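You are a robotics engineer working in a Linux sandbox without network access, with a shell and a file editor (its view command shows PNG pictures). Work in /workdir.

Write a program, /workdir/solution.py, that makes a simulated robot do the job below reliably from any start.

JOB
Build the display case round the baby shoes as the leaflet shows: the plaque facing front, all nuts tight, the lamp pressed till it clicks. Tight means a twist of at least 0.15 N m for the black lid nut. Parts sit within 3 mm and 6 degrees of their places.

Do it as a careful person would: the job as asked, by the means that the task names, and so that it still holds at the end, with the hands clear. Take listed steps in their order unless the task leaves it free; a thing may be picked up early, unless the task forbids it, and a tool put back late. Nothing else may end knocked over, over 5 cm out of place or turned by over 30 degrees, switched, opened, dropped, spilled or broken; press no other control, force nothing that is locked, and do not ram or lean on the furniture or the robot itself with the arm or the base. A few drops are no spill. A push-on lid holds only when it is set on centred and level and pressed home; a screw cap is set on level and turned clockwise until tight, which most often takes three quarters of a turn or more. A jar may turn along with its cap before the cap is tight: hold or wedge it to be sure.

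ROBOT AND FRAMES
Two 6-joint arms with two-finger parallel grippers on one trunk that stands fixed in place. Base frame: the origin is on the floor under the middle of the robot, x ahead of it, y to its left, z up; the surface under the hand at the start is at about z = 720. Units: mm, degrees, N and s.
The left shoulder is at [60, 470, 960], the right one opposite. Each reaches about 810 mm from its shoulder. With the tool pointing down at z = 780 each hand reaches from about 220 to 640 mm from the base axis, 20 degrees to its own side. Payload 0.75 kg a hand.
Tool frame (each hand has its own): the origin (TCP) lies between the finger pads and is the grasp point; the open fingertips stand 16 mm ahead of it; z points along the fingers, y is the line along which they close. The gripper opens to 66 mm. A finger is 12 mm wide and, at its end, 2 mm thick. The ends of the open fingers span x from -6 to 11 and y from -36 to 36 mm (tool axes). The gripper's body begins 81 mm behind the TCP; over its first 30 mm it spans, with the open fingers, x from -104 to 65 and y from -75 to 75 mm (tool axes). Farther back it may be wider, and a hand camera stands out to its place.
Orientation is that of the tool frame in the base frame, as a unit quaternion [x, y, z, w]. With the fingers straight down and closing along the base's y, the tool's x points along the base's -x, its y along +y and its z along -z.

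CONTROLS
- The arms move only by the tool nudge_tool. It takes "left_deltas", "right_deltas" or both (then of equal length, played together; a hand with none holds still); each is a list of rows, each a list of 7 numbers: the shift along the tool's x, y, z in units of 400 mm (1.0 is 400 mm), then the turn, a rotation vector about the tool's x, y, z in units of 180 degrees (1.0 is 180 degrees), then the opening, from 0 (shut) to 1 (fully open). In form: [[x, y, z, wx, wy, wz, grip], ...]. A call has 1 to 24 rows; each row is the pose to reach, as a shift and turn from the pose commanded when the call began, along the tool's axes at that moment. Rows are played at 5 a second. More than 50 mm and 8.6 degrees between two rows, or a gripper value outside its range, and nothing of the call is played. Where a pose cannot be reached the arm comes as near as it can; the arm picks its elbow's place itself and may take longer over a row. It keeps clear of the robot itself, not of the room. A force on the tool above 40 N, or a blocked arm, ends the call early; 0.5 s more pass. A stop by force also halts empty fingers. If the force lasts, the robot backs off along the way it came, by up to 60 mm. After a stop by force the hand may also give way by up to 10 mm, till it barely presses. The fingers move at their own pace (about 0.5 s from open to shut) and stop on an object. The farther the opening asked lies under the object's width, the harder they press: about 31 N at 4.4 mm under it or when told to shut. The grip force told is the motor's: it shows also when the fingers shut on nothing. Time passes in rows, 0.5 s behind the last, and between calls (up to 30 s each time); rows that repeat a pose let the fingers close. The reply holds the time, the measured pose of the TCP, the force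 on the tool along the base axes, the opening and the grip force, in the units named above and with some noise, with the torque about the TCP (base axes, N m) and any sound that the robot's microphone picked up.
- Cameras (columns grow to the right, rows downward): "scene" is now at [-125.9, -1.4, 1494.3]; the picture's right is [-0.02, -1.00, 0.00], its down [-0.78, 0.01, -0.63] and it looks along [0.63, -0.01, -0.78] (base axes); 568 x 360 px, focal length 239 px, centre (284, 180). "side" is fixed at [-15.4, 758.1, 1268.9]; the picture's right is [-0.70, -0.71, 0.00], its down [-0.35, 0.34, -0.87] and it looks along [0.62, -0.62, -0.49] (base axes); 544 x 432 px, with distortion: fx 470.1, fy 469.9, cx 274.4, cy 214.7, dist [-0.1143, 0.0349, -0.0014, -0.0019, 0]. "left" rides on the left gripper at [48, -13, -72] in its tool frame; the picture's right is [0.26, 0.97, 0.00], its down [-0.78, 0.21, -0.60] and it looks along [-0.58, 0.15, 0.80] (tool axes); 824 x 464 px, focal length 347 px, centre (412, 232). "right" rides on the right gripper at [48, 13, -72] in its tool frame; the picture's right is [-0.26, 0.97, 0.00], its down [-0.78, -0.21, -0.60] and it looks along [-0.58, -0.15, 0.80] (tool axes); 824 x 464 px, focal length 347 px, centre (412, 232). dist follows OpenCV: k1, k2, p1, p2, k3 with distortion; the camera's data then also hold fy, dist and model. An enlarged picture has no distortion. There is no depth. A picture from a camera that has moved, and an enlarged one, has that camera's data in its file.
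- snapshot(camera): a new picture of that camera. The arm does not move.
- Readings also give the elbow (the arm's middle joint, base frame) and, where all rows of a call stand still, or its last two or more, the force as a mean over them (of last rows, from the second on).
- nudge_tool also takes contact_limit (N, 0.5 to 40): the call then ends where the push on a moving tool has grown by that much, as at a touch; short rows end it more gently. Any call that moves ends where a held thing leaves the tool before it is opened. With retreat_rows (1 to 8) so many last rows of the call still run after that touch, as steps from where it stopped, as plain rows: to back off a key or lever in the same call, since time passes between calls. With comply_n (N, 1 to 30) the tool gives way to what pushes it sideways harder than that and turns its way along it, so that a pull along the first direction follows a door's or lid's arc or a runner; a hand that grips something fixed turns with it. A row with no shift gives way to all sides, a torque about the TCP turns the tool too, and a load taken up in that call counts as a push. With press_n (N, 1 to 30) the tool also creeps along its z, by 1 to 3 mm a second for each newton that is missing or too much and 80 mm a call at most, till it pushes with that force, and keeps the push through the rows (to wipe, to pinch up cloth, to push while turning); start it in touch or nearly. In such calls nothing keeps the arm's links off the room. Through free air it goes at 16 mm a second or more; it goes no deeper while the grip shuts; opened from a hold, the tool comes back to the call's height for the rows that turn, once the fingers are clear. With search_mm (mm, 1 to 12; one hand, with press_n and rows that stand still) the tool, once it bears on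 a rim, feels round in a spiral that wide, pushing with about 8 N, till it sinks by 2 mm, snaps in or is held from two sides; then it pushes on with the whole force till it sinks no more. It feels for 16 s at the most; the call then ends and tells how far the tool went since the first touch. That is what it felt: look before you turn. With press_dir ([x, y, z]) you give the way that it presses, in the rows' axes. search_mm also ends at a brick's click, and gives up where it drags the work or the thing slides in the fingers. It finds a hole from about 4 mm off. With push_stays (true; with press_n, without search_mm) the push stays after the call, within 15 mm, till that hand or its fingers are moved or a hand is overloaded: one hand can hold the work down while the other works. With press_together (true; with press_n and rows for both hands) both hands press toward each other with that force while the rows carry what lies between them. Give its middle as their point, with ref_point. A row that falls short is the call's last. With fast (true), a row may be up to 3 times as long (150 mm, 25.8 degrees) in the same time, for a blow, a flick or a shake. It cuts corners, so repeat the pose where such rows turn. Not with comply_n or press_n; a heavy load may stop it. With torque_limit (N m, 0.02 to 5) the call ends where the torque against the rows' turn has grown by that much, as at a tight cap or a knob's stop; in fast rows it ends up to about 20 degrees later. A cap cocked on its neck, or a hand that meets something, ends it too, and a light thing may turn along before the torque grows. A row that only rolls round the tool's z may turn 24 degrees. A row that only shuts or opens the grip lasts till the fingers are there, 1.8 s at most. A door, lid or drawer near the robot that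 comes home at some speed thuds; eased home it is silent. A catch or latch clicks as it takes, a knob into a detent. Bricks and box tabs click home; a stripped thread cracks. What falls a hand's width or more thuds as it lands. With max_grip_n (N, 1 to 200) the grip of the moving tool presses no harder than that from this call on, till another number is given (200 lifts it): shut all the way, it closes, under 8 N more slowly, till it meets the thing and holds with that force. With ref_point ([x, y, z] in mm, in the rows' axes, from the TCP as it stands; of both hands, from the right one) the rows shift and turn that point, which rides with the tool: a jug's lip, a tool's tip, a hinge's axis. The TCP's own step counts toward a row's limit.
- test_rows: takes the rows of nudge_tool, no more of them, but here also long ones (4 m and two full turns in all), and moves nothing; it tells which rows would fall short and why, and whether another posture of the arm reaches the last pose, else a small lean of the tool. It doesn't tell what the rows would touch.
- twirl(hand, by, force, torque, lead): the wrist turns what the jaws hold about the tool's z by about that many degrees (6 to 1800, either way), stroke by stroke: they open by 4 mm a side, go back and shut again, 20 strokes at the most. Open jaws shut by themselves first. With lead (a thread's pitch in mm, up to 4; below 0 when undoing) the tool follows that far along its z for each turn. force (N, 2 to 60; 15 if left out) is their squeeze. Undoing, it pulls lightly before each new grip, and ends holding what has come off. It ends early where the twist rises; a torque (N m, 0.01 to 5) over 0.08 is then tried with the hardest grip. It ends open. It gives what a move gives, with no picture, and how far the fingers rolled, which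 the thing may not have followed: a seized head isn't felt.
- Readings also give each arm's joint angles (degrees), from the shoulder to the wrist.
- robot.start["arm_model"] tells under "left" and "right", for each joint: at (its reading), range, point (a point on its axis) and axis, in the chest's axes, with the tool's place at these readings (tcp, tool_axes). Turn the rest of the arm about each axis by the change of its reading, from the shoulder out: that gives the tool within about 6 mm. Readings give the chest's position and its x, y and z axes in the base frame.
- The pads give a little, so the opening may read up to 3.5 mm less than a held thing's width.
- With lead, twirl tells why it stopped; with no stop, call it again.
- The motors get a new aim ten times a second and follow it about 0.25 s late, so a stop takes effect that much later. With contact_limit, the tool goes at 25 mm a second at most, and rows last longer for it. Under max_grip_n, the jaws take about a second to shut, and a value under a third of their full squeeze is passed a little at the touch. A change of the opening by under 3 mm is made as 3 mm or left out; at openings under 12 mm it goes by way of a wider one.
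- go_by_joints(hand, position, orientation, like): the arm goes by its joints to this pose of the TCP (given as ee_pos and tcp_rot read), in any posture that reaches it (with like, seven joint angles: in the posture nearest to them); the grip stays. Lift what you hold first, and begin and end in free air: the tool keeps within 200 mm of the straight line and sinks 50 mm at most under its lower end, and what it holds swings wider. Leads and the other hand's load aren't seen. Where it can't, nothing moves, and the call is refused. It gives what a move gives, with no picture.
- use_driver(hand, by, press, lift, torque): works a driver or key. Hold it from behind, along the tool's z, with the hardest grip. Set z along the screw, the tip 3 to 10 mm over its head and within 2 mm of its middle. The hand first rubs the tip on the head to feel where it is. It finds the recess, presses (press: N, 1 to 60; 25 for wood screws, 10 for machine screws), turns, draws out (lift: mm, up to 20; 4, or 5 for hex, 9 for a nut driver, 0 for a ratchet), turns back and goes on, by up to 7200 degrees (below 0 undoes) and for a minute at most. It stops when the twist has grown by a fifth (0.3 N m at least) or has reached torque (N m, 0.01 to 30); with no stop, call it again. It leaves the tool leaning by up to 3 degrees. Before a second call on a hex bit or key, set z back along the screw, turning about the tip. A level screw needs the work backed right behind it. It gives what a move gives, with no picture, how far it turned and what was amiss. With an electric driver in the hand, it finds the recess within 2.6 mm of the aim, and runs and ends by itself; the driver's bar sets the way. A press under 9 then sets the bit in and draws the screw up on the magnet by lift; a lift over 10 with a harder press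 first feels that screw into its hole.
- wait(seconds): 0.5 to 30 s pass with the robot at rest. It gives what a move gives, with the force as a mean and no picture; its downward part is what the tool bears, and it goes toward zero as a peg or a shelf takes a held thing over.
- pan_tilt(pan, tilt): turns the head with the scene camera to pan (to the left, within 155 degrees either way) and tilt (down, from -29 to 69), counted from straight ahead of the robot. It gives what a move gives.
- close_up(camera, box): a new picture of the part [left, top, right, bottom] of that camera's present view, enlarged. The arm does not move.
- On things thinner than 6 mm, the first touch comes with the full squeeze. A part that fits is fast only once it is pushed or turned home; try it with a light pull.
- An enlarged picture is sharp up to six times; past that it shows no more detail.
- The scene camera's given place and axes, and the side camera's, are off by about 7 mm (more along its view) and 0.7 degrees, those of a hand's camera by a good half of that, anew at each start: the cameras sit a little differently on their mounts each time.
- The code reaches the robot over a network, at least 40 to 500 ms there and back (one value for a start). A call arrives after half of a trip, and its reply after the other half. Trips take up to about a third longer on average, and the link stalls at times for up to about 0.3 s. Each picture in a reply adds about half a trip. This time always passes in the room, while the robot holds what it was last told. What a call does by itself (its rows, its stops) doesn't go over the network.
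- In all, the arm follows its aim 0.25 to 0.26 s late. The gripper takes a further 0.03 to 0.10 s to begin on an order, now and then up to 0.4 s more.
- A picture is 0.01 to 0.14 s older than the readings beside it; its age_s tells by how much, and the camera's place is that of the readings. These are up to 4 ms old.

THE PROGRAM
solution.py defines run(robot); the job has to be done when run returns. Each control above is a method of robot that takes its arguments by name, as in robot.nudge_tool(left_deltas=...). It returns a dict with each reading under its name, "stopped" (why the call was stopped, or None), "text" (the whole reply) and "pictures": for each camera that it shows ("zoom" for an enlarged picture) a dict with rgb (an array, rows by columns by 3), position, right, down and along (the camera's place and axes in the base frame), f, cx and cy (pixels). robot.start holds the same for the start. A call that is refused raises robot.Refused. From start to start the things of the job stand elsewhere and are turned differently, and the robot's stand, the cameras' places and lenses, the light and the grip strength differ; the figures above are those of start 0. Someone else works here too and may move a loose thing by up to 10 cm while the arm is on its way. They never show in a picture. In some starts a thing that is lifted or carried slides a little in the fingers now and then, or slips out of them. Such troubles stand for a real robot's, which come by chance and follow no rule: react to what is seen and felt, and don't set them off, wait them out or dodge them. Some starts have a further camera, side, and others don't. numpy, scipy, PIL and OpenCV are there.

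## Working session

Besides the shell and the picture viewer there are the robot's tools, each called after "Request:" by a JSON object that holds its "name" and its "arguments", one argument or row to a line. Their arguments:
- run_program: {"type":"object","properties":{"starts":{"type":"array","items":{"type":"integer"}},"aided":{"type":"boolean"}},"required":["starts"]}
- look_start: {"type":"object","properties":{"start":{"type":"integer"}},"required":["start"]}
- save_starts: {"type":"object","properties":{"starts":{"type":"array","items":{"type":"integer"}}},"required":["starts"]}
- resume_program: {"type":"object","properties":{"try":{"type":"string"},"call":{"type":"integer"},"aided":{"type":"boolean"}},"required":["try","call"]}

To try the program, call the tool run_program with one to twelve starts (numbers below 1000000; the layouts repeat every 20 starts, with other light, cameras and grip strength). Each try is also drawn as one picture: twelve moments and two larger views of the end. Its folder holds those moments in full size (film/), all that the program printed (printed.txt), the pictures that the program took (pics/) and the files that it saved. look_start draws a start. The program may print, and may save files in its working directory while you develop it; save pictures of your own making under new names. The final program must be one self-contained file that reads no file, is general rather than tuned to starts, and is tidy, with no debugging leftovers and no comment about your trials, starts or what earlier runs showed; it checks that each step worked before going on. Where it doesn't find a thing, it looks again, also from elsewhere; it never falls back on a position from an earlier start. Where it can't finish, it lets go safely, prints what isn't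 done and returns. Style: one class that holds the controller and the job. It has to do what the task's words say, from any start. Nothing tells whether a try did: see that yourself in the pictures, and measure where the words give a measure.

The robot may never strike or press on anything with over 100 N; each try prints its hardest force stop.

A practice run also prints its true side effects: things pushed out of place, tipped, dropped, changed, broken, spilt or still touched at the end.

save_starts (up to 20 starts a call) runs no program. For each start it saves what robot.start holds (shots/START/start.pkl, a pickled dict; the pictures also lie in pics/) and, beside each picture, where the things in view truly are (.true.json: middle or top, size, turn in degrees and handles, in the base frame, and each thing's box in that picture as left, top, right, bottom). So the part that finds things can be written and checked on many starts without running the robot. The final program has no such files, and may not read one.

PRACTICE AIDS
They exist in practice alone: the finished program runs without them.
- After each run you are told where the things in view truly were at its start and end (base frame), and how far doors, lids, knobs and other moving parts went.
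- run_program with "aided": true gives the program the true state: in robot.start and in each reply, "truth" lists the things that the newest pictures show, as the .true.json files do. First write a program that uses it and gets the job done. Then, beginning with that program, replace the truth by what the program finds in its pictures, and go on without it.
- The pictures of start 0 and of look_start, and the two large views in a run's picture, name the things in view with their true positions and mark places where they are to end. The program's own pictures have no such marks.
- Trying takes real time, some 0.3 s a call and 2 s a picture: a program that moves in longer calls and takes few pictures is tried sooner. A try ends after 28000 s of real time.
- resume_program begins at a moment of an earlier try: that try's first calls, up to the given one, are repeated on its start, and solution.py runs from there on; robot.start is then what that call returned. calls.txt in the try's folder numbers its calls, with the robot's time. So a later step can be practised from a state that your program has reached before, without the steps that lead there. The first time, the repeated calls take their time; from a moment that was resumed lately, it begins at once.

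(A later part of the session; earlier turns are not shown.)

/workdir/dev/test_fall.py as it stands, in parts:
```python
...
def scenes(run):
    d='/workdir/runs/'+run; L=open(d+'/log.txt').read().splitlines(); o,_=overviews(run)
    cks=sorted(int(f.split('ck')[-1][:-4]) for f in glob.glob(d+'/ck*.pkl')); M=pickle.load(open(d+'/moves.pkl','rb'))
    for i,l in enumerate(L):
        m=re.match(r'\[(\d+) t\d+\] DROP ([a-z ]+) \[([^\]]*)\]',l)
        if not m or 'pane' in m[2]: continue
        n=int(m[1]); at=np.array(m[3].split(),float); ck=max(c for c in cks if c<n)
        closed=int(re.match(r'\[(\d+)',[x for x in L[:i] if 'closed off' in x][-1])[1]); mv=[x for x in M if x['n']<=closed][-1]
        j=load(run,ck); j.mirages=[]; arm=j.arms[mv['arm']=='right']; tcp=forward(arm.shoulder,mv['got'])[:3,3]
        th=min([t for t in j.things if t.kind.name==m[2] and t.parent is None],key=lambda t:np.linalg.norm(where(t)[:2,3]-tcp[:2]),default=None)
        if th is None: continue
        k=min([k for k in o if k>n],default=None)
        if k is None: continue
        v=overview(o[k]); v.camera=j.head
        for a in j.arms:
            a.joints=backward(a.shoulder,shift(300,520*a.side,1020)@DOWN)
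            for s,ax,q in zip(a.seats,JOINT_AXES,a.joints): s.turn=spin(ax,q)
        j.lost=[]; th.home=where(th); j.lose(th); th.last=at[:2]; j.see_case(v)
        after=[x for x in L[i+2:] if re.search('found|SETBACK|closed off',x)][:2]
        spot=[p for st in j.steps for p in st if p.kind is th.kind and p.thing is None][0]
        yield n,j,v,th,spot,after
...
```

```bash
cd /workdir && cat > dev/track.py <<'E'
import cv2,glob,numpy as np,sys,re
np.set_printoptions(precision=1,suppress=True,linewidth=220,sign=' ',floatmode='fixed')
d=sys.argv[1]; fs=sorted(glob.glob(d+'/ov/p*')); L={int(l.split()[3]):l.split(' pad ')[1].strip() for l in open(d+'/log.txt') if ' PROBE ' in l}
P=dict(rodNL=(90,232,9,12),rodNR=(482,228,9,12),baseL=(92,345,16,14),baseR=(484,341,16,14),cube=(403,172,26,22),plaq=(380,247,16,6))
def g(f): 
    im=cv2.GaussianBlur(cv2.imread(f).astype(np.float32),(0,0),0.8); return im
def find(t,im,x,y,w,h):
    R=8; r=cv2.matchTemplate(im[max(y-h-R,0):y+h+R,x-w-R:x+w+R],t,cv2.TM_CCOEFF_NORMED); j,i=np.unravel_index(r.argmax(),r.shape)
    def sub(a,k): return k+(0.5*(a[k-1]-a[k+1])/(a[k-1]-2*a[k]+a[k+1]) if 0<k<len(a)-1 else 0)
    return np.array([sub(r[j],i)-R,sub(r[:,i],j)-R])/1.65
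ref=g(fs[0]); last=None
for f in fs:
    im=g(f); k=int(f.split('/p')[-1][:3]); lab=f.split('_')[-1][:-4]
    v=np.array([find(ref[y-h:y+h,x-w:x+w],im,x,y,w,h) for x,y,w,h in P.values()])
    if lab=='before': print(); last=v
    print(f'{k:3d} {lab:6s}',*[f'{n}{a}' for n,a in zip(P,v-last)],'pad',re.sub(r' gap.*yaxis',' y',L[k]))
E
python3 dev/track.py runs/029_start323 | cut -c1-215
```

```text
  1 before rodNL[ 0.0  0.0] rodNR[ 0.0  0.0] baseL[ 0.0  0.0] baseR[ 0.0  0.0] cube[ 0.0  0.0] plaq[ 0.0  0.0] pad [ 0.5  0.6 -1.1] F [5.0, 4.2, -1.7] y [-0.9 -0.4]
  2 shut   rodNL[ 0.5 -0.0] rodNR[ 0.3 -0.7] baseL[ 0.5 -0.0] baseR[ 0.4 -0.8] cube[ 0.0 -1.0] plaq[ 0.4 -0.5] pad [ 0.   0.6 -0.8] F [2.2, 1.2, -1.0] y [-0.9 -0.4]
  3 turn   rodNL[ 0.5 -0.0] rodNR[ 0.3 -0.7] baseL[ 0.5  0.0] baseR[ 0.4 -0.6] cube[ 0.1 -0.7] plaq[ 0.3 -0.6] pad [ 1.3  1.6 -1.1] F [10.7, 7.0, 0.1] y [-1.   0.2]
  4 turn   rodNL[ 0.5 -0.0] rodNR[ 0.5 -0.4] baseL[ 0.5 -0.0] baseR[ 0.5 -0.2] cube[ 0.0 -0.6] plaq[ 0.2 -0.4] pad [ 2.   0.9 -1.3] F [11.2, 7.4, -0.7] y [-0.6  0.8]
  5 turn   rodNL[ 0.5 -0.0] rodNR[ 0.6  0.2] baseL[ 0.5  0.0] baseR[ 0.6  0.2] cube[ 0.4 -0.4] plaq[ 0.5 -0.0] pad [ 1.9 -0.8 -1.3] F [-7.2, -7.5, -0.1] y [-0.  1.]
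  6 turn   rodNL[ 0.5 -0.0] rodNR[ 0.6 -0.1] baseL[ 0.4  0.1] baseR[ 0.6  0.2] cube[ 0.5 -0.2] plaq[ 0.4 -0.1] pad [ 1.8 -2.2 -1.3] F [-9.7, -10.4, 0.1] y [0.6 0.8]
  7 open   rodNL[ 0.5 -0.0] rodNR[ 0.7 -0.2] baseL[ 0.5  0.0] baseR[ 0.6  0.2] cube[ 0.5 -0.2] plaq[ 0.4 -0.1] pad [-0.1  0.9 -0.7] F [-7.0, -6.3, -0.7] y [0.6 0.8]

  8 before rodNL[ 0.0  0.0] rodNR[ 0.0  0.0] baseL[ 0.0  0.0] baseR[ 0.0  0.0] cube[ 0.0  0.0] plaq[ 0.0  0.0] pad [1.  0.9 1.7] F [-8.9, -6.0, 0.0] y [-0.9 -0.4]
  9 shut   rodNL[ 0.5 -0.0] rodNR[ 0.3 -0.7] baseL[ 0.4 -0.2] baseR[ 0.4 -0.5] cube[ 0.0 -0.4] plaq[ 0.0 -0.4] pad [0.5 0.7 2.1] F [-11.6, -8.0, -0.1] y [-0.9 -0.4]
 10 turn   rodNL[ 0.5 -0.0] rodNR[ 0.4 -0.7] baseL[ 0.4  0.0] baseR[ 0.5 -0.5] cube[ 0.1 -0.2] plaq[ 0.3 -0.5] pad [1.2 1.  1.6] F [10.6, 6.5, -0.8] y [-1.   0.2]
 11 turn   rodNL[ 0.5  0.0] rodNR[ 0.4 -0.6] baseL[ 0.4  0.1] baseR[ 0.5 -0.5] cube[-0.1 -0.2] plaq[ 0.1 -0.4] pad [2.4 0.4 1.8] F [8.8, 7.0, -1.8] y [-0.6  0.8]
 12 turn   rodNL[ 0.5 -0.0] rodNR[ 0.6 -0.5] baseL[ 0.4 -0.1] baseR[ 0.6 -0.3] cube[-0.0 -0.3] plaq[ 0.2 -0.4] pad [ 2.7 -0.8  1.5] F [-6.8, -7.3, -1.4] y [-0.  1.]
 13 turn   rodNL[ 0.5  0.0] rodNR[ 0.7 -0.8] baseL[ 0.4  0.0] baseR[ 0.4 -0.1] cube[-0.0 -0.1] plaq[ 0.3 -0.4] pad [ 2.2 -2.1  1.6] F [-8.8, -9.3, 0.3] y [0.6 0.8]
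 14 open   rodNL[ 0.5 -0.0] rodNR[ 1.3 -3.4] baseL[ 0.4  0.0] baseR[ 0.5 -0.3] cube[ 0.0 -0.1] plaq[ 0.2 -0.4] pad [-0.   1.5  2. ] F [-3.2, -3.8, 1.5] y [0.6 0.8]

 15 before rodNL[ 0.0  0.0] rodNR[ 0.0  0.0] baseL[ 0.0  0.0] baseR[ 0.0  0.0] cube[ 0.0  0.0] plaq[ 0.0  0.0] pad [0.1 0.5 1.5] F [-10.8, -6.9, 0.6] y [-0.9 -0.4]
 16 shut   rodNL[ 0.2 -0.0] rodNR[ 0.2 -0.3] baseL[ 0.2 -0.1] baseR[ 0.1 -0.4] cube[-0.0 -0.1] plaq[ 0.3 -0.1] pad [0.  0.3 1.7] F [-10.2, -7.1, 1.4] y [-0.9 -0.4]
 17 turn   rodNL[ 0.2 -0.0] rodNR[ 0.2 -0.3] baseL[ 0.2 -0.1] baseR[ 0.2 -0.3] cube[ 0.1  0.1] plaq[ 0.3 -0.3] pad [1.2 1.1 1.2] F [9.9, 6.8, 0.7] y [-1.   0.2]
 18 turn   rodNL[ 0.2  0.0] rodNR[ 0.2 -0.2] baseL[ 0.2 -0.0] baseR[ 0.2 -0.3] cube[-0.2  0.1] plaq[ 0.1 -0.2] pad [2.4 0.5 0.9] F [10.7, 8.0, -0.6] y [-0.6  0.8]
 19 turn   rodNL[ 0.2  0.0] rodNR[ 0.4 -0.0] baseL[ 0.3 -0.1] baseR[ 0.3 -0.1] cube[-0.1  0.0] plaq[ 0.4 -0.1] pad [ 2.7 -1.   1. ] F [-6.9, -6.5, -1.8] y [-0.  1.]
 20 turn   rodNL[ 0.2 -0.0] rodNR[ 0.5 -0.8] baseL[ 0.2 -0.1] baseR[ 0.2 -0.1] cube[-0.0  0.2] plaq[ 0.3 -0.1] pad [ 2.3 -2.1  0.8] F [-8.4, -9.8, -0.3] y [0.6 0.8]
 21 open   rodNL[ 0.2  0.0] rodNR[ 1.0 -2.4] baseL[ 0.2 -0.0] baseR[ 0.3 -0.1] cube[-0.0  0.3] plaq[ 0.2 -0.1] pad [-0.1  0.6  1. ] F [-8.8, -9.5, -0.1] y [0.6 0.8]

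 22 before rodNL[ 0.0  0.0] rodNR[ 0.0  0.0] baseL[ 0.0  0.0] baseR[ 0.0  0.0] cube[ 0.0  0.0] plaq[ 0.0  0.0] pad [-0.4  0.8  1.8] F [-9.1, -7.4, -0.4] y [-0.9 -0.4]
 23 shut   rodNL[ 0.0 -0.1] rodNR[ 0.0 -0.1] baseL[ 0.0 -0.1] baseR[ 0.1 -0.1] cube[-0.0 -0.1] plaq[ 0.1 -0.1] pad [-0.4  0.7  1.9] F [-7.9, -6.1, -0.6] y [-0.9 -0.4]
 24 turn   rodNL[ 0.1 -0.1] rodNR[ 0.1 -0.1] baseL[ 0.1 -0.1] baseR[ 0.2  0.0] cube[ 0.1  0.1] plaq[ 0.1 -0.3] pad [1.  0.8 1.8] F [10.8, 8.5, -0.7] y [-1.   0.2]
 25 turn   rodNL[ 0.1 -0.1] rodNR[ 0.1 -0.1] baseL[ 0.1 -0.1] baseR[ 0.2  0.0] cube[-0.2  0.1] plaq[-0.1 -0.2] pad [1.9 0.5 1.5] F [10.4, 8.2, -0.4] y [-0.6  0.8]
 26 turn   rodNL[ 0.1 -0.1] rodNR[ 0.2 -0.1] baseL[ 0.1 -0.1] baseR[ 0.2  0.0] cube[-0.1 -0.1] plaq[ 0.1 -0.3] pad [ 2.7 -1.1  1.5] F [-5.0, -6.2, 0.0] y [-0.  1.]
 27 turn   rodNL[ 0.0 -0.1] rodNR[ 0.3 -0.6] baseL[ 0.0 -0.1] baseR[ 0.1  0.0] cube[-0.1  0.2] plaq[ 0.0 -0.3] pad [ 2.2 -2.1  1.1] F [-9.1, -9.0, 0.3] y [0.6 0.8]
 28 open   rodNL[ 0.0 -0.1] rodNR[ 0.8 -2.2] baseL[ 0.1 -0.1] baseR[ 0.2  0.0] cube[-0.1  0.2] plaq[-0.0 -0.3] pad [ 0.5 -0.2  1.9] F [-5.2, -4.8, 0.7] y [0.6 0.8]

 29 before rodNL[ 0.0  0.0] rodNR[ 0.0  0.0] baseL[ 0.0  0.0] baseR[ 0.0  0.0] cube[ 0.0  0.0] plaq[ 0.0  0.0] pad [-0.2 -0.1  1.3] F [-9.3, -6.4, 0.5] y [-0.9 -0.4]
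 30 shut   rodNL[ 0.0 -0.0] rodNR[-0.0 -0.0] baseL[-0.0 -0.0] baseR[-0.0 -0.0] cube[-0.0 -0.0] plaq[-0.0 -0.0] pad [-0.2 -0.1  1.4] F [-10.8, -6.5, 0.1] y [-0.9 -0.4]
 31 turn   rodNL[ 0.0 -0.0] rodNR[-0.0 -0.0] baseL[-0.0 -0.0] baseR[ 0.0  0.1] cube[ 0.1  0.2] plaq[-0.1 -0.3] pad [0.5 0.2 0.8] F [8.8, 5.2, -0.1] y [-1.   0.2]
 32 turn   rodNL[ 0.0  0.0] rodNR[-0.0  0.0] baseL[-0.0  0.0] baseR[ 0.1  0.1] cube[-0.2  0.2] plaq[-0.2 -0.2] pad [ 1.5 -0.5  0.9] F [9.3, 6.5, -0.9] y [-0.6  0.8]
 33 turn   rodNL[ 0.0 -0.0] rodNR[ 0.1  0.1] baseL[ 0.0 -0.0] baseR[ 0.1  0.2] cube[-0.1  0.1] plaq[-0.1 -0.2] pad [ 1.7 -0.9  0.9] F [-7.5, -8.0, 0.1] y [-0.  1.]
 34 turn   rodNL[-0.0  0.0] rodNR[ 0.3 -0.6] baseL[-0.0  0.0] baseR[ 0.1  0.2] cube[-0.1  0.3] plaq[-0.1 -0.2] pad [ 1.6 -1.7  0.8] F [-8.2, -9.8, -0.1] y [0.6 0.8]
 35 open   rodNL[-0.0 -0.0] rodNR[ 0.7 -2.3] baseL[-0.0 -0.0] baseR[ 0.1  0.2] cube[-0.1  0.3] plaq[-0.2 -0.2] pad [-0.3 -0.   1.4] F [-8.3, -9.1, -0.2] y [0.6 0.8]

 36 before rodNL[ 0.0  0.0] rodNR[ 0.0  0.0] baseL[ 0.0  0.0] baseR[ 0.0  0.0] cube[ 0.0  0.0] plaq[ 0.0  0.0] pad [-0.7  0.4  1.5] F [-10.6, -7.0, -1.4] y [-0.9 -0.4]
 37 shut   rodNL[ 0.0 -0.1] rodNR[-0.0 -0.1] baseL[ 0.0 -0.1] baseR[-0.0 -0.0] cube[-0.0 -0.0] plaq[-0.1 -0.1] pad [-0.4  0.3  1.4] F [-1.5, -1.4, 3.5] y [-0.9 -0.4]
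 38 turn   rodNL[ 0.0  0.0] rodNR[ 0.0 -0.0] baseL[ 0.0 -0.0] baseR[ 0.1  0.2] cube[ 0.1  0.2] plaq[-0.1 -0.2] pad [0.7 0.3 1.1] F [10.8, 7.5, 0.0] y [-1.   0.2]
 39 turn   rodNL[ 0.0 -0.0] rodNR[ 0.0  0.0] baseL[ 0.0 -0.0] baseR[ 0.1  0.1] cube[-0.2  0.2] plaq[-0.2 -0.2] pad [1.7 0.  1. ] F [10.4, 8.3, -1.0] y [-0.6  0.8]
 40 turn   rodNL[ 0.0  0.0] rodNR[ 0.1  0.0] baseL[ 0.0 -0.0] baseR[ 0.1  0.2] cube[-0.1  0.0] plaq[-0.1 -0.2] pad [ 2.1 -1.1  0.9] F [-6.0, -7.3, -0.1] y [-0.  1.]
 41 turn   rodNL[-0.0  0.0] rodNR[ 0.3 -0.5] baseL[-0.0  0.0] baseR[ 0.1  0.1] cube[-0.1  0.3] plaq[-0.1 -0.2] pad [ 1.8 -2.1  0.7] F [-9.4, -9.6, -0.3] y [0.6 0.8]
 42 open   rodNL[ 0.0 -0.0] rodNR[ 0.8 -2.3] baseL[ 0.0 -0.0] baseR[ 0.1  0.2] cube[-0.1  0.3] plaq[-0.1 -0.2] pad [0.3 2.5 1.1] F [3.0, 2.4, 2.2] y [0.6 0.8]

 43 before rodNL[ 0.0  0.0] rodNR[ 0.0  0.0] baseL[ 0.0  0.0] baseR[ 0.0  0.0] cube[ 0.0  0.0] plaq[ 0.0  0.0] pad [0.  0.3 1.2] F [-9.1, -6.9, 0.7] y [-0.9 -0.4]
 44 shut   rodNL[ 0.2 -0.1] rodNR[ 0.1 -0.3] baseL[ 0.1 -0.1] baseR[ 0.1 -0.3] cube[ 0.0 -0.2] plaq[ 0.1 -0.4] pad [0.  0.2 1. ] F [-0.7, -0.7, 3.3] y [-0.9 -0.4]
 45 turn   rodNL[ 0.2 -0.0] rodNR[ 0.1 -0.3] baseL[ 0.1 -0.0] baseR[ 0.2 -0.1] cube[ 0.1  0.0] plaq[ 0.1 -0.4] pad [1.2 0.4 0.9] F [10.5, 6.2, -0.4] y [-1.   0.2]
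 46 turn   rodNL[ 0.2 -0.0] rodNR[ 0.1 -0.3] baseL[ 0.2 -0.0] baseR[ 0.2 -0.1] cube[-0.1  0.0] plaq[-0.0 -0.4] pad [1.8 0.2 0.9] F [6.5, 3.9, -2.3] y [-0.6  0.8]
 47 turn   rodNL[ 0.2 -0.0] rodNR[ 0.3 -0.3] baseL[ 0.2 -0.0] baseR[ 0.3 -0.1] cube[-0.1 -0.2] plaq[ 0.0 -0.4] pad [ 2.2 -0.8  0.9] F [-3.4, -4.5, -0.6] y [-0.  1.]
 48 turn   rodNL[ 0.2 -0.0] rodNR[ 0.7 -1.2] baseL[ 0.2 -0.0] baseR[ 0.2 -0.1] cube[-0.1  0.1] plaq[ 0.0 -0.4] pad [ 1.7 -1.7  0.9] F [-7.8, -9.2, -0.6] y [0.6 0.8]
 49 open   rodNL[ 0.2 -0.0] rodNR[ 0.8 -2.2] baseL[ 0.2 -0.0] baseR[ 0.2 -0.1] cube[-0.1  0.1] plaq[-0.0 -0.4] pad [0.4 1.  1.2] F [-1.9, -2.9, 1.3] y [0.6 0.8]

 50 before rodNL[ 0.0  0.0] rodNR[ 0.0  0.0] baseL[ 0.0  0.0] baseR[ 0.0  0.0] cube[ 0.0  0.0] plaq[ 0.0  0.0] pad [-0.9  0.9  0.8] F [-9.7, -6.7, 0.1] y [-0.9 -0.4]
 51 shut   rodNL[ 0.0 -0.0] rodNR[-0.0  0.0] baseL[ 0.0 -0.0] baseR[ 0.0  0.0] cube[ 0.0  0.0] plaq[ 0.0  0.0] pad [-0.6  0.7  1.2] F [-10.2, -6.7, 0.3] y [-0.9 -0.4]
 52 turn   rodNL[ 0.0 -0.0] rodNR[ 0.0 -0.0] baseL[ 0.0 -0.0] baseR[ 0.1  0.2] cube[ 0.2  0.2] plaq[ 0.1 -0.0] pad [1.  1.2 0.7] F [9.8, 7.9, -0.2] y [-1.   0.2]
 53 turn   rodNL[ 0.0  0.0] rodNR[ 0.1  0.1] baseL[ 0.1  0.0] baseR[ 0.2  0.2] cube[-0.1  0.3] plaq[-0.1 -0.0] pad [2.2 0.4 0.6] F [7.0, 4.8, -4.0] y [-0.6  0.8]
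 54 turn   rodNL[ 0.1  0.1] rodNR[ 0.3  0.7] baseL[ 0.1 -0.0] baseR[ 0.2  0.9] cube[ 0.4  0.5] plaq[ 0.3  0.5] pad [ 2.2 -1.5  0.7] F [-6.6, -8.4, -0.4] y [-0.  1.]
 55 turn   rodNL[ 0.1  0.1] rodNR[ 0.5  0.5] baseL[ 0.1 -0.0] baseR[ 0.2  0.9] cube[ 0.4  0.7] plaq[ 0.3  0.5] pad [ 1.7 -2.6  0.5] F [-7.6, -8.2, -0.9] y [0.6 0.8]
 56 open   rodNL[ 0.1  0.1] rodNR[ 0.6  0.4] baseL[ 0.1 -0.1] baseR[ 0.2  0.9] cube[ 0.4  0.7] plaq[ 0.2  0.5] pad [-0.6 -0.1  1.3] F [-8.4, -8.9, 0.5] y [0.6 0.8]

 57 before rodNL[ 0.0  0.0] rodNR[ 0.0  0.0] baseL[ 0.0  0.0] baseR[ 0.0  0.0] cube[ 0.0  0.0] plaq[ 0.0  0.0] pad [0.7 0.2 1.3] F [-10.8, -7.6, 0.5] y [-0.9 -0.4]
 58 shut   rodNL[ 0.3 -0.2] rodNR[ 0.2 -0.5] baseL[ 0.3  0.0] baseR[ 0.2 -0.6] cube[ 0.0 -0.3] plaq[ 0.3 -0.3] pad [-0.2  0.1  1.6] F [-12.6, -7.5, 0.7] y [-0.9 -0.4]
 59 turn   rodNL[ 0.3 -0.1] rodNR[ 0.3 -0.4] baseL[ 0.3  0.1] baseR[ 0.4 -0.5] cube[ 0.1 -0.0] plaq[ 0.2 -0.4] pad [0.9 0.  1. ] F [3.2, 2.1, -0.1] y [-1.   0.2]
 60 turn   rodNL[ 0.3 -0.1] rodNR[ 0.3 -0.4] baseL[ 0.3  0.1] baseR[ 0.4 -0.5] cube[-0.1 -0.0] plaq[ 0.1 -0.3] pad [ 1.6 -0.3  0.8] F [8.9, 6.5, -1.9] y [-0.6  0.8]
 61 turn   rodNL[ 0.3 -0.1] rodNR[ 0.5 -0.1] baseL[ 0.3  0.1] baseR[ 0.4 -0.1] cube[ 0.1 -0.1] plaq[ 0.3 -0.1] pad [ 1.8 -1.6  0.8] F [-5.0, -5.6, -0.3] y [-0.  1.]
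 62 turn   rodNL[ 0.3 -0.1] rodNR[ 0.5 -0.3] baseL[ 0.3  0.1] baseR[ 0.3 -0.1] cube[ 0.1  0.2] plaq[ 0.3 -0.2] pad [ 1.4 -2.1  1.1] F [-7.9, -9.1, -0.9] y [0.6 0.8]
 63 open   rodNL[ 0.3 -0.1] rodNR[ 0.6 -0.6] baseL[ 0.3  0.1] baseR[ 0.4 -0.1] cube[ 0.1  0.2] plaq[ 0.3 -0.2] pad [-0.8 -0.9  1.5] F [-7.6, -8.8, -0.4] y [0.6 0.8]

 64 before rodNL[ 0.0  0.0] rodNR[ 0.0  0.0] baseL[ 0.0  0.0] baseR[ 0.0  0.0] cube[ 0.0  0.0] plaq[ 0.0  0.0] pad [-0.   0.8  1.5] F [-9.8, -6.1, 0.8] y [-0.9 -0.4]
 65 shut   rodNL[ 0.1 -0.0] rodNR[ 0.0 -0.2] baseL[ 0.0 -0.1] baseR[-0.0 -0.3] cube[-0.0 -0.1] plaq[ 0.2 -0.2] pad [-0.4  0.5  1.4] F [0.5, 1.6, 4.5] y [-0.9 -0.4]
 66 turn   rodNL[ 0.1  0.0] rodNR[ 0.1 -0.2] baseL[ 0.1 -0.0] baseR[ 0.2 -0.1] cube[ 0.1  0.1] plaq[ 0.0 -0.2] pad [0.8 0.4 1.2] F [10.0, 8.8, -0.9] y [-1.   0.2]
 67 turn   rodNL[ 0.1  0.0] rodNR[ 0.1 -0.1] baseL[ 0.1  0.0] baseR[ 0.1 -0.1] cube[-0.2  0.1] plaq[-0.1 -0.1] pad [ 1.7 -0.1  1.2] F [7.4, 4.4, -2.3] y [-0.6  0.8]
 68 turn   rodNL[ 0.1  0.0] rodNR[ 0.2  0.0] baseL[ 0.1  0.0] baseR[ 0.2  0.0] cube[-0.1  0.0] plaq[ 0.0 -0.1] pad [ 1.9 -1.1  1.2] F [-7.0, -8.1, 0.0] y [-0.  1.]
 69 turn   rodNL[ 0.1 -0.0] rodNR[ 0.3 -0.4] baseL[ 0.1 -0.0] baseR[ 0.1  0.0] cube[-0.1  0.2] plaq[ 0.0 -0.2] pad [ 1.7 -2.3  1.1] F [-8.0, -8.6, -0.1] y [0.6 0.8]
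 70 open   rodNL[ 0.1 -0.0] rodNR[ 0.4 -1.0] baseL[ 0.1 -0.0] baseR[ 0.2  0.1] cube[-0.0  0.2] plaq[-0.0 -0.1] pad [-0.4 -0.7  1.1] F [-7.4, -7.6, -0.1] y [0.6 0.8]

 71 before rodNL[ 0.0  0.0] rodNR[ 0.0  0.0] baseL[ 0.0  0.0] baseR[ 0.0  0.0] cube[ 0.0  0.0] plaq[ 0.0  0.0] pad [-0.4 -0.5  0.8] F [-10.8, -6.5, 0.1] y [-0.9 -0.4]
 72 shut   rodNL[ 0.0 -0.0] rodNR[ 0.0  0.0] baseL[ 0.0 -0.0] baseR[ 0.0  0.1] cube[ 0.1  0.0] plaq[-0.0 -0.0] pad [ 0.1 -0.6  1.2] F [-9.8, -6.8, -0.6] y [-0.9 -0.4]
 73 turn   rodNL[ 0.0  0.0] rodNR[ 0.0  0.0] baseL[ 0.0 -0.0] baseR[ 0.0  0.2] cube[ 0.2  0.0] plaq[ 0.1 -0.2] pad [ 0.4 -0.2  0.7] F [-2.5, -0.9, -0.9] y [-1. -0.]
 74 open   rodNL[ 0.0 -0.0] rodNR[ 0.0  0.0] baseL[ 0.0 -0.0] baseR[ 0.0  0.2] cube[ 0.2 -0.0] plaq[ 0.0 -0.2] pad [-0.5 -0.5  2.6] F [-7.6, -5.2, -0.1] y [-1.  -0.1]

 75 before rodNL[ 0.0  0.0] rodNR[ 0.0  0.0] baseL[ 0.0  0.0] baseR[ 0.0  0.0] cube[ 0.0  0.0] plaq[ 0.0  0.0] pad [0.6 0.5 0.9] F [6.9, 4.6, -0.2] y [-0.9 -0.4]
 76 shut   rodNL[ 0.2  0.0] rodNR[ 0.1 -0.4] baseL[ 0.1 -0.2] baseR[ 0.0 -0.4] cube[-0.1 -0.3] plaq[ 0.1 -0.5] pad [0.1 0.2 0.7] F [7.5, 5.0, 1.0] y [-0.9 -0.4]
 77 turn   rodNL[ 0.2  0.1] rodNR[ 0.1 -0.3] baseL[ 0.1 -0.2] baseR[ 0.2 -0.2] cube[ 0.1 -0.3] plaq[ 0.1 -0.4] pad [0.2 0.8 0.3] F [11.1, 5.5, 1.1] y [-1. -0.]
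 78 open   rodNL[ 0.2  0.0] rodNR[ 0.1 -0.3] baseL[ 0.1 -0.2] baseR[ 0.1 -0.2] cube[ 0.1 -0.3] plaq[ 0.1 -0.4] pad [-1.   0.1 -0. ] F [2.0, 1.3, -0.6] y [-1. -0.]

 79 before rodNL[ 0.0  0.0] rodNR[ 0.0  0.0] baseL[ 0.0  0.0] baseR[ 0.0  0.0] cube[ 0.0  0.0] plaq[ 0.0  0.0] pad [ 0.1 -0.3  1.8] F [-9.3, -6.2, 0.7] y [-0.9 -0.4]
 80 shut   rodNL[ 0.0 -0.0] rodNR[ 0.0 -0.0] baseL[ 0.0 -0.0] baseR[ 0.0 -0.0] cube[ 0.0  0.0] plaq[ 0.1  0.0] pad [ 0.3 -0.3  1.6] F [-10.6, -6.8, 0.6] y [-0.9 -0.4]
 81 turn   rodNL[ 0.0 -0.1] rodNR[ 0.0 -0.0] baseL[ 0.0 -0.0] baseR[ 0.1  0.1] cube[ 0.2 -0.0] plaq[ 0.0  0.0] pad [0.1 0.7 0.8] F [10.5, 6.6, 3.3] y [-1. -0.]
 82 open   rodNL[ 0.0 -0.0] rodNR[ 0.0  0.0] baseL[ 0.0 -0.0] baseR[ 0.1  0.1] cube[ 0.2 -0.0] plaq[ 0.0  0.0] pad [-1.2 -0.6  0.6] F [1.9, 0.7, -0.5] y [-1. -0.]

 83 before rodNL[ 0.0  0.0] rodNR[ 0.0  0.0] baseL[ 0.0  0.0] baseR[ 0.0  0.0] cube[ 0.0  0.0] plaq[ 0.0  0.0] pad [-0.1  0.1  0. ] F [2.6, -2.7, 1.8] y [-0.6  0.8]
 84 shut   rodNL[-0.1 -0.1] rodNR[-0.0 -0.1] baseL[-0.1 -0.0] baseR[ 0.0 -0.1] cube[-0.1 -0.1] plaq[-0.1 -0.0] pad [ 0.1  0.1 -0.4] F [2.3, -2.4, 5.0] y [-0.6  0.8]
 85 turn   rodNL[ 4.3  1.3] rodNR[-0.0 -0.1] baseL[-0.0 -0.0] baseR[ 0.0 -0.1] cube[-0.3 -0.1] plaq[-0.1 -0.0] pad [ 0.4  0.3 -0.4] F [10.6, -8.9, 0.2] y [-0.  1.]
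 86 turn   rodNL[ 4.2  1.2] rodNR[-0.0 -0.1] baseL[ 0.1  0.1] baseR[ 0.0 -0.1] cube[-0.3 -0.2] plaq[-0.1 -0.0] pad [ 0.5  0.1 -0.5] F [10.1, -7.0, 0.2] y [0.6 0.8]
 87 turn   rodNL[ 4.0  2.4] rodNR[-0.1 -0.2] baseL[-0.5  0.8] baseR[-0.0 -0.2] cube[-1.0 -0.0] plaq[-0.4  0.1] pad [-1.2  0.9 -0.9] F [-11.7, 7.0, -1.1] y [1.  0.3]
 88 turn   rodNL[ 4.0  2.4] rodNR[-0.1 -0.2] baseL[-0.3  0.8] baseR[-0.0 -0.2] cube[-1.0  0.1] plaq[-0.4  0.1] pad [-1.5  1.  -1. ] F [-14.0, 8.8, -0.8] y [ 0.9 -0.4]
 89 open   rodNL[ 4.0  2.4] rodNR[-0.1 -0.2] baseL[-0.4  0.8] baseR[-0.0 -0.2] cube[-1.0  0.1] plaq[-0.4  0.1] pad [ 0.7  1.1 -0.2] F [-3.0, 0.7, 0.5] y [ 0.9 -0.4]

 90 before rodNL[ 0.0  0.0] rodNR[ 0.0  0.0] baseL[ 0.0  0.0] baseR[ 0.0  0.0] cube[ 0.0  0.0] plaq[ 0.0  0.0] pad [-0.1  0.5 -0.4] F [2.0, -2.5, -2.3] y [-0.6  0.8]
 91 shut   rodNL[-0.1  0.2] rodNR[-0.0  0.1] baseL[-0.0  0.0] baseR[ 0.0  0.1] cube[ 0.0 -0.0] plaq[-0.0  0.0] pad [0.1 0.2 0.8] F [5.7, -5.1, -1.0] y [-0.6  0.8]
 92 turn   rodNL[ 4.1  1.4] rodNR[-0.1  0.0] baseL[-0.0  0.0] baseR[-0.0  0.0] cube[-0.1 -0.0] plaq[ 0.0 -0.0] pad [-0.3  0.5  0.7] F [9.0, -6.8, -0.2] y [-0.  1.]
 93 turn   rodNL[ 4.0  1.5] rodNR[-0.1  0.1] baseL[ 0.1  0.0] baseR[-0.0  0.0] cube[-0.1 -0.0] plaq[-0.0  0.0] pad [-0.9  0.5  0.3] F [5.0, -5.5, 0.0] y [0.6 0.8]
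 94 turn   rodNL[ 4.0  1.5] rodNR[-0.0  0.1] baseL[-0.1  0.0] baseR[-0.0  0.1] cube[-0.1 -0.0] plaq[ 0.0  0.0] pad [-0.9  0.7  0.2] F [-9.8, 6.0, -0.6] y [1.  0.3]
 95 turn   rodNL[ 4.1  1.4] rodNR[-0.0  0.0] baseL[ 0.1  0.0] baseR[-0.0  0.0] cube[-0.0  0.0] plaq[ 0.0 -0.0] pad [-1.2  0.9  0. ] F [-11.3, 6.0, 0.0] y [ 0.9 -0.4]
 96 open   rodNL[ 4.0  1.4] rodNR[-0.0  0.0] baseL[ 0.1  0.0] baseR[-0.0  0.0] cube[-0.1  0.0] plaq[ 0.0 -0.0] pad [0.7 1.2 2.6] F [-10.8, 7.1, 0.7] y [ 0.9 -0.4]

 97 before rodNL[ 0.0  0.0] rodNR[ 0.0  0.0] baseL[ 0.0  0.0] baseR[ 0.0  0.0] cube[ 0.0  0.0] plaq[ 0.0  0.0] pad [-1.8  1.5 -1.2] F [2.3, -1.8, 1.2] y [-0.6  0.8]
 98 shut   rodNL[-0.3  2.8] rodNR[-0.3 -0.3] baseL[-0.4  0.0] baseR[-0.2 -0.3] cube[-0.9 -0.1] plaq[-0.4  0.1] pad [-1.3  1.  -1.5] F [0.7, -1.6, 3.2] y [-0.6  0.8]
 99 turn   rodNL[ 4.0  2.4] rodNR[-0.2 -0.3] baseL[-0.4  0.0] baseR[-0.1 -0.3] cube[-0.9 -0.1] plaq[-0.4  0.1] pad [-1.6  1.4 -1.6] F [8.4, -7.5, -0.3] y [-0.  1.]
100 turn   rodNL[ 4.0  2.4] rodNR[-0.2 -0.3] baseL[-0.3  0.0] baseR[-0.1 -0.3] cube[-1.0 -0.1] plaq[-0.4  0.1] pad [-2.   1.4 -1.8] F [2.0, -2.3, -4.4] y [0.6 0.8]
101 turn   rodNL[ 4.0  2.3] rodNR[-0.2 -0.3] baseL[-0.6  0.0] baseR[-0.2 -0.3] cube[-1.0 -0.2] plaq[-0.4  0.1] pad [-1.8  1.8 -2.1] F [-10.5, 6.1, -0.5] y [1.  0.3]
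102 turn   rodNL[ 4.0  2.3] rodNR[-0.2 -0.3] baseL[-0.3  0.0] baseR[-0.1 -0.3] cube[-0.9 -0.1] plaq[-0.4  0.0] pad [-2.1  1.8 -2.4] F [-14.2, 9.5, -1.3] y [ 0.9 -0.4]
103 open   rodNL[ 4.0  2.4] rodNR[-0.2 -0.3] baseL[-0.4  0.0] baseR[-0.2 -0.3] cube[-1.0 -0.1] plaq[-0.4  0.0] pad [-0.3  2.3 -1.8] F [-8.2, 5.4, -1.1] y [ 0.9 -0.4]

104 before rodNL[ 0.0  0.0] rodNR[ 0.0  0.0] baseL[ 0.0  0.0] baseR[ 0.0  0.0] cube[ 0.0  0.0] plaq[ 0.0  0.0] pad [-1.2  0.3 -0.3] F [-1.4, -0.2, -3.4] y [-0.6  0.8]
105 shut   rodNL[-0.2 -0.0] rodNR[-0.1  0.0] baseL[-0.2  0.0] baseR[-0.1 -0.1] cube[-0.2  0.0] plaq[-0.1  0.0] pad [-0.7  0.2  0.1] F [4.1, -5.0, 0.0] y [-0.6  0.8]
106 turn   rodNL[ 4.1  0.5] rodNR[-0.1 -0.1] baseL[-0.0  0.0] baseR[-0.1 -0.1] cube[-0.3 -0.1] plaq[-0.1 -0.0] pad [-1.3  0.8  0.2] F [6.7, -7.9, -0.5] y [-0.  1.]
107 turn   rodNL[ 4.1  0.4] rodNR[-0.0 -0.1] baseL[ 0.1  0.0] baseR[-0.1 -0.1] cube[-0.3 -0.1] plaq[-0.1 -0.0] pad [-1.5  1.  -0.2] F [6.6, -6.3, 0.6] y [0.6 0.8]
108 turn   rodNL[ 4.1  0.4] rodNR[-0.1 -0.1] baseL[-0.2  0.0] baseR[-0.1 -0.1] cube[-0.3 -0.1] plaq[-0.1 -0.0] pad [-1.5  1.2 -0.3] F [-12.3, 8.4, 0.3] y [1.  0.3]
109 turn   rodNL[ 4.1  0.4] rodNR[-0.1 -0.1] baseL[-0.0  0.0] baseR[-0.1 -0.1] cube[-0.3 -0.0] plaq[-0.1 -0.0] pad [-1.5  1.5 -0.4] F [-12.9, 7.5, 0.0] y [ 0.9 -0.4]
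110 open   rodNL[ 4.1  0.4] rodNR[-0.1 -0.0] baseL[-0.1  0.0] baseR[-0.1 -0.1] cube[-0.3 -0.0] plaq[-0.1 -0.0] pad [1.2 1.9 1.6] F [-10.3, 6.4, 0.0] y [ 0.9 -0.4]

111 before rodNL[ 0.0  0.0] rodNR[ 0.0  0.0] baseL[ 0.0  0.0] baseR[ 0.0  0.0] cube[ 0.0  0.0] plaq[ 0.0  0.0] pad [ 0.1 -0.2 -0.1] F [10.1, -10.1, -0.6] y [-0.6  0.8]
112 shut   rodNL[-0.4 -1.5] rodNR[-0.1 -0.0] baseL[-0.5  0.0] baseR[-0.1  0.2] cube[-0.7  0.1] plaq[-0.2  0.3] pad [-1.   1.7  0.5] F [-6.1, 4.9, -2.2] y [-0.6  0.8]
113 turn   rodNL[ 3.8  0.5] rodNR[-0.1 -0.1] baseL[-0.4  0.0] baseR[-0.1  0.1] cube[-0.8  0.0] plaq[-0.2  0.2] pad [-0.9  1.4  0. ] F [7.0, -6.6, 0.1] y [-0.  1.]
114 turn   rodNL[ 3.8  0.4] rodNR[-0.1 -0.1] baseL[-0.3  0.0] baseR[-0.1  0.0] cube[-0.8 -0.0] plaq[-0.2  0.2] pad [-1.3  1.  -0.2] F [7.6, -6.4, 0.2] y [0.6 0.8]
115 turn   rodNL[ 3.8  0.4] rodNR[-0.1 -0.1] baseL[-0.5  0.0] baseR[-0.1  0.1] cube[-0.8 -0.0] plaq[-0.3  0.2] pad [-1.9  0.9 -0.2] F [-12.4, 7.3, 0.1] y [1.  0.3]
116 turn   rodNL[ 3.9  0.4] rodNR[-0.1 -0.1] baseL[-0.3  0.0] baseR[-0.1  0.0] cube[-0.8  0.1] plaq[-0.2  0.2] pad [-2.7  0.8 -0.3] F [-15.0, 9.9, 0.3] y [ 0.9 -0.4]
117 open   rodNL[ 3.8  0.4] rodNR[-0.1 -0.1] baseL[-0.4  0.0] baseR[-0.1  0.1] cube[-0.8  0.1] plaq[-0.2  0.2] pad [-0.3  1.1  0. ] F [-4.7, 2.6, -0.3] y [ 0.9 -0.4]

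118 before rodNL[ 0.0  0.0] rodNR[ 0.0  0.0] baseL[ 0.0  0.0] baseR[ 0.0  0.0] cube[ 0.0  0.0] plaq[ 0.0  0.0] pad [0.2 0.2 0.7] F [11.1, -9.8, -0.3] y [-0.6  0.8]
119 shut   rodNL[-0.0 -0.0] rodNR[ 0.0  0.0] baseL[-0.0  0.0] baseR[-0.0  0.0] cube[ 0.0  0.0] plaq[-0.0  0.0] pad [-0.1  0.3  0.8] F [11.5, -8.2, -0.2] y [-0.6  0.8]
120 turn   rodNL[ 4.2  1.8] rodNR[-0.0 -0.0] baseL[ 0.1  0.0] baseR[ 0.0  0.0] cube[-0.1  0.0] plaq[-0.0 -0.0] pad [-0.9  0.3  0.7] F [8.5, -7.3, -0.2] y [-0.  1.]
121 turn   rodNL[ 4.2  1.6] rodNR[ 0.0 -0.0] baseL[ 0.2  0.0] baseR[ 0.0 -0.0] cube[-0.1 -0.1] plaq[-0.0 -0.0] pad [-1.2  0.7  0.4] F [5.1, -5.6, -0.4] y [0.6 0.8]
122 turn   rodNL[ 4.3  1.6] rodNR[ 0.0 -0.0] baseL[-0.1  0.0] baseR[ 0.0 -0.0] cube[-0.1 -0.1] plaq[ 0.0 -0.1] pad [-1.4  0.8  0.2] F [-10.6, 7.9, 1.0] y [1.  0.3]
123 turn   rodNL[ 4.3  1.6] rodNR[ 0.0 -0.0] baseL[ 0.2  0.0] baseR[ 0.0  0.0] cube[-0.1  0.1] plaq[ 0.0 -0.0] pad [-1.9  1.2  0. ] F [-12.6, 7.8, -0.6] y [ 0.9 -0.4]
124 open   rodNL[ 4.2  1.6] rodNR[-0.0  0.0] baseL[ 0.1  0.0] baseR[-0.0  0.0] cube[-0.1  0.0] plaq[-0.0 -0.0] pad [-0.2  1.8  0.7] F [-7.3, 4.1, -0.2] y [ 0.9 -0.4]

125 before rodNL[ 0.0  0.0] rodNR[ 0.0  0.0] baseL[ 0.0  0.0] baseR[ 0.0  0.0] cube[ 0.0  0.0] plaq[ 0.0  0.0] pad [-0.2 -0.8  0.5] F [-9.1, 8.6, 0.1] y [-0.6  0.8]
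126 shut   rodNL[ 0.3  1.1] rodNR[-0.0 -0.0] baseL[ 0.1  0.0] baseR[-0.0  0.0] cube[ 0.2 -0.0] plaq[ 0.0 -0.1] pad [-0.2 -0.7  0.5] F [-8.3, 8.5, 0.6] y [-0.6  0.8]
127 turn   rodNL[ 4.1  1.6] rodNR[-0.1  0.0] baseL[ 0.0  0.0] baseR[-0.1  0.0] cube[ 0.0 -0.1] plaq[-0.0 -0.1] pad [-1.1 -0.   0.5] F [11.0, -9.0, -1.5] y [-0.  1.]
128 turn   rodNL[ 4.2  1.6] rodNR[-0.1  0.0] baseL[ 0.1  0.0] baseR[-0.1  0.0] cube[-0.0 -0.1] plaq[-0.0 -0.1] pad [-0.9  0.5  0.4] F [3.8, -3.6, -3.1] y [0.6 0.8]
129 turn   rodNL[ 4.2  1.5] rodNR[-0.0 -0.0] baseL[ 0.1  0.0] baseR[-0.0 -0.0] cube[ 0.0 -0.1] plaq[-0.0 -0.1] pad [-0.9  1.   0.3] F [-12.8, 8.1, 1.5] y [1.  0.3]
130 turn   rodNL[ 4.2  1.5] rodNR[-0.0  0.0] baseL[ 0.2  0.0] baseR[-0.1 -0.0] cube[ 0.0 -0.0] plaq[ 0.0 -0.1] pad [-0.5  1.1  0.1] F [-12.8, 7.9, 0.7] y [ 0.9 -0.4]
131 open   rodNL[ 4.2  1.5] rodNR[-0.1 -0.0] baseL[ 0.1  0.0] baseR[-0.1  0.0] cube[-0.0 -0.0] plaq[-0.0 -0.1] pad [1.2 0.4 1.9] F [-9.5, 6.6, -0.9] y [ 0.9 -0.4]

132 before rodNL[ 0.0  0.0] rodNR[ 0.0  0.0] baseL[ 0.0  0.0] baseR[ 0.0  0.0] cube[ 0.0  0.0] plaq[ 0.0  0.0] pad [-0.4 -1.2  1.4] F [7.5, -7.1, -0.7] y [-0.6  0.8]
133 shut   rodNL[-0.1  0.2] rodNR[-0.0  0.0] baseL[ 0.0  0.0] baseR[-0.0 -0.0] cube[-0.0 -0.0] plaq[-0.0 -0.0] pad [-0.4 -0.4  1.6] F [11.4, -9.8, 0.2] y [-0.6  0.8]
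134 turn   rodNL[ 3.8  0.1] rodNR[-0.0  0.0] baseL[ 0.1  0.0] baseR[-0.0 -0.0] cube[-0.1 -0.0] plaq[-0.0 -0.0] pad [-0.7 -0.   1.4] F [8.7, -8.3, -0.1] y [-0.  1.]
135 turn   rodNL[ 3.8  0.0] rodNR[-0.0  0.0] baseL[ 0.2  0.0] baseR[-0.0 -0.0] cube[-0.1 -0.1] plaq[-0.0 -0.0] pad [-0.8  0.5  1.4] F [4.0, -2.7, -0.9] y [0.6 0.8]
136 turn   rodNL[ 3.8  0.0] rodNR[-0.0  0.0] baseL[-0.0  0.0] baseR[-0.0 -0.0] cube[-0.1 -0.1] plaq[ 0.0 -0.0] pad [-0.7  0.8  1.2] F [-10.0, 6.2, -0.1] y [1.  0.3]
137 turn   rodNL[ 3.8 -0.0] rodNR[-0.0  0.0] baseL[ 0.3  0.0] baseR[-0.0 -0.0] cube[-0.1 -0.0] plaq[-0.0 -0.0] pad [-0.3  0.9  0.9] F [-13.1, 8.3, 0.7] y [ 0.9 -0.4]
138 open   rodNL[ 3.8  0.0] rodNR[-0.0  0.0] baseL[ 0.1  0.0] baseR[-0.0  0.0] cube[-0.1 -0.0] plaq[-0.0 -0.0] pad [0.5 0.7 1.7] F [-10.2, 6.3, -0.1] y [ 0.9 -0.4]

139 before rodNL[ 0.0  0.0] rodNR[ 0.0  0.0] baseL[ 0.0  0.0] baseR[ 0.0  0.0] cube[ 0.0  0.0] plaq[ 0.0  0.0] pad [ 0.  -0.   1.1] F [-10.0, 8.2, 1.1] y [-0.6  0.8]
140 shut   rodNL[ 0.0 -0.2] rodNR[ 0.0 -0.0] baseL[ 0.0  0.0] baseR[ 0.0  0.0] cube[-0.0  0.0] plaq[ 0.0 -0.0] pad [-0.   0.   1.4] F [-9.5, 9.3, 0.3] y [-0.6  0.8]
141 turn   rodNL[ 3.9 -0.1] rodNR[-0.0  0.0] baseL[ 0.1  0.0] baseR[-0.0  0.0] cube[-0.1 -0.0] plaq[-0.0  0.0] pad [-0.1 -0.   1.5] F [4.9, -4.9, -2.7] y [-0.  1.]
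142 turn   rodNL[ 4.0 -0.3] rodNR[-0.0 -0.0] baseL[ 0.2  0.0] baseR[-0.0  0.0] cube[-0.2 -0.1] plaq[-0.0 -0.0] pad [-0.2 -0.3  0.9] F [7.2, -6.3, -0.6] y [0.6 0.8]
143 turn   rodNL[ 4.0 -0.3] rodNR[-0.0 -0.0] baseL[-0.0  0.0] baseR[ 0.0 -0.0] cube[-0.1 -0.1] plaq[-0.0 -0.0] pad [-0.5  0.1  0.7] F [-11.8, 6.6, 1.2] y [1.  0.3]
144 turn   rodNL[ 4.0 -0.3] rodNR[ 0.0 -0.0] baseL[ 0.1  0.0] baseR[-0.0 -0.0] cube[-0.1  0.0] plaq[-0.0 -0.0] pad [-0.5  0.7  0.5] F [-12.0, 7.8, 0.3] y [ 0.9 -0.4]
145 open   rodNL[ 3.9 -0.2] rodNR[-0.0 -0.0] baseL[ 0.0  0.0] baseR[-0.0 -0.0] cube[-0.1  0.0] plaq[-0.0 -0.0] pad [2.2 1.1 1.2] F [-1.7, 0.5, 1.3] y [ 0.9 -0.4]

146 before rodNL[ 0.0  0.0] rodNR[ 0.0  0.0] baseL[ 0.0  0.0] baseR[ 0.0  0.0] cube[ 0.0  0.0] plaq[ 0.0  0.0] pad [0.2 0.1 0.8] F [-10.0, 9.3, -1.3] y [-0.6  0.8]
147 shut   rodNL[-0.4 -1.8] rodNR[-0.0 -0.0] baseL[ 0.1  0.0] baseR[-0.0 -0.0] cube[ 0.0 -0.0] plaq[-0.0 -0.1] pad [ 0.3 -0.   1.1] F [-3.8, 3.3, 1.1] y [-0.6  0.8]
148 turn   rodNL[ 3.9 -0.3] rodNR[-0.0 -0.0] baseL[ 0.1  0.0] baseR[-0.0 -0.0] cube[-0.0 -0.0] plaq[-0.0 -0.1] pad [ 0.1 -0.   0.9] F [8.4, -8.5, -1.0] y [-0.  1.]
149 turn   rodNL[ 3.9 -0.3] rodNR[-0.0 -0.0] baseL[ 0.2  0.0] baseR[-0.0 -0.0] cube[-0.1 -0.1] plaq[-0.0 -0.0] pad [-0.1 -0.1  0.8] F [8.0, -6.7, -1.1] y [0.6 0.8]
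150 turn   rodNL[ 3.9 -0.3] rodNR[-0.1 -0.1] baseL[-0.0  0.0] baseR[-0.0 -0.1] cube[-0.1 -0.1] plaq[-0.0 -0.1] pad [-0.2 -0.4  0.3] F [-11.4, 7.3, 0.4] y [1.  0.3]
151 turn   rodNL[ 3.9 -0.3] rodNR[-0.1 -0.1] baseL[ 0.1  0.0] baseR[-0.1 -0.1] cube[-0.1 -0.2] plaq[-0.1 -0.1] pad [-0.5 -1.   0.4] F [6.4, -4.4, 4.6] y [ 1.  -0.1]
152 open   rodNL[ 3.9 -0.3] rodNR[-0.1 -0.0] baseL[-0.0  0.0] baseR[-0.1 -0.1] cube[-0.1 -0.1] plaq[-0.1 -0.1] pad [-0.3 -1.1  0.8] F [-0.4, 0.0, 0.3] y [ 1.  -0.1]

153 before rodNL[ 0.0  0.0] rodNR[ 0.0  0.0] baseL[ 0.0  0.0] baseR[ 0.0  0.0] cube[ 0.0  0.0] plaq[ 0.0  0.0] pad [ 0.2  0.4 -0.6] F [7.9, -6.9, -0.9] y [-0.6  0.8]
154 shut   rodNL[ 0.3  1.8] rodNR[-0.0 -0.0] baseL[-0.1  0.0] baseR[-0.0 -0.1] cube[-0.1 -0.1] plaq[-0.1  0.0] pad [ 0.4  0.3 -0.4] F [8.1, -8.0, 0.1] y [-0.6  0.8]
155 turn   rodNL[ 4.2  1.5] rodNR[-0.0 -0.0] baseL[-0.1  0.0] baseR[-0.1 -0.1] cube[-0.2 -0.1] plaq[-0.0 -0.0] pad [ 0.3 -0.1 -0.3] F [10.6, -10.1, -0.1] y [-0.3  1. ]
156 open   rodNL[ 4.2  1.4] rodNR[-0.0 -0.0] baseL[-0.1  0.0] baseR[-0.0 -0.1] cube[-0.1 -0.1] plaq[-0.0 -0.0] pad [0.3 1.4 0.3] F [8.5, -7.2, -0.9] y [-0.3  1. ]

157 before rodNL[ 0.0  0.0] rodNR[ 0.0  0.0] baseL[ 0.0  0.0] baseR[ 0.0  0.0] cube[ 0.0  0.0] plaq[ 0.0  0.0] pad [-0.7  1.3  0.9] F [-9.3, 8.4, -0.2] y [-0.6  0.8]
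158 shut   rodNL[-0.1 -0.2] rodNR[-0.1 -0.1] baseL[-0.1  0.0] baseR[ 0.0 -0.2] cube[-0.2 -0.1] plaq[-0.1 -0.0] pad [-0.1  0.4  1.4] F [1.0, 0.4, 2.7] y [-0.6  0.8]
159 turn   rodNL[ 3.9  0.0] rodNR[-0.1 -0.1] baseL[-0.1  0.0] baseR[ 0.0 -0.1] cube[-0.2 -0.0] plaq[-0.1 -0.0] pad [1.6 0.9 1.3] F [10.2, -9.3, -0.5] y [-0.3  1. ]
160 open   rodNL[ 3.9  0.0] rodNR[-0.1 -0.1] baseL[-0.1  0.0] baseR[ 0.0 -0.1] cube[-0.2 -0.0] plaq[-0.1 -0.0] pad [1.6 0.9 1.4] F [2.0, -2.9, -1.8] y [-0.3  1. ]
```

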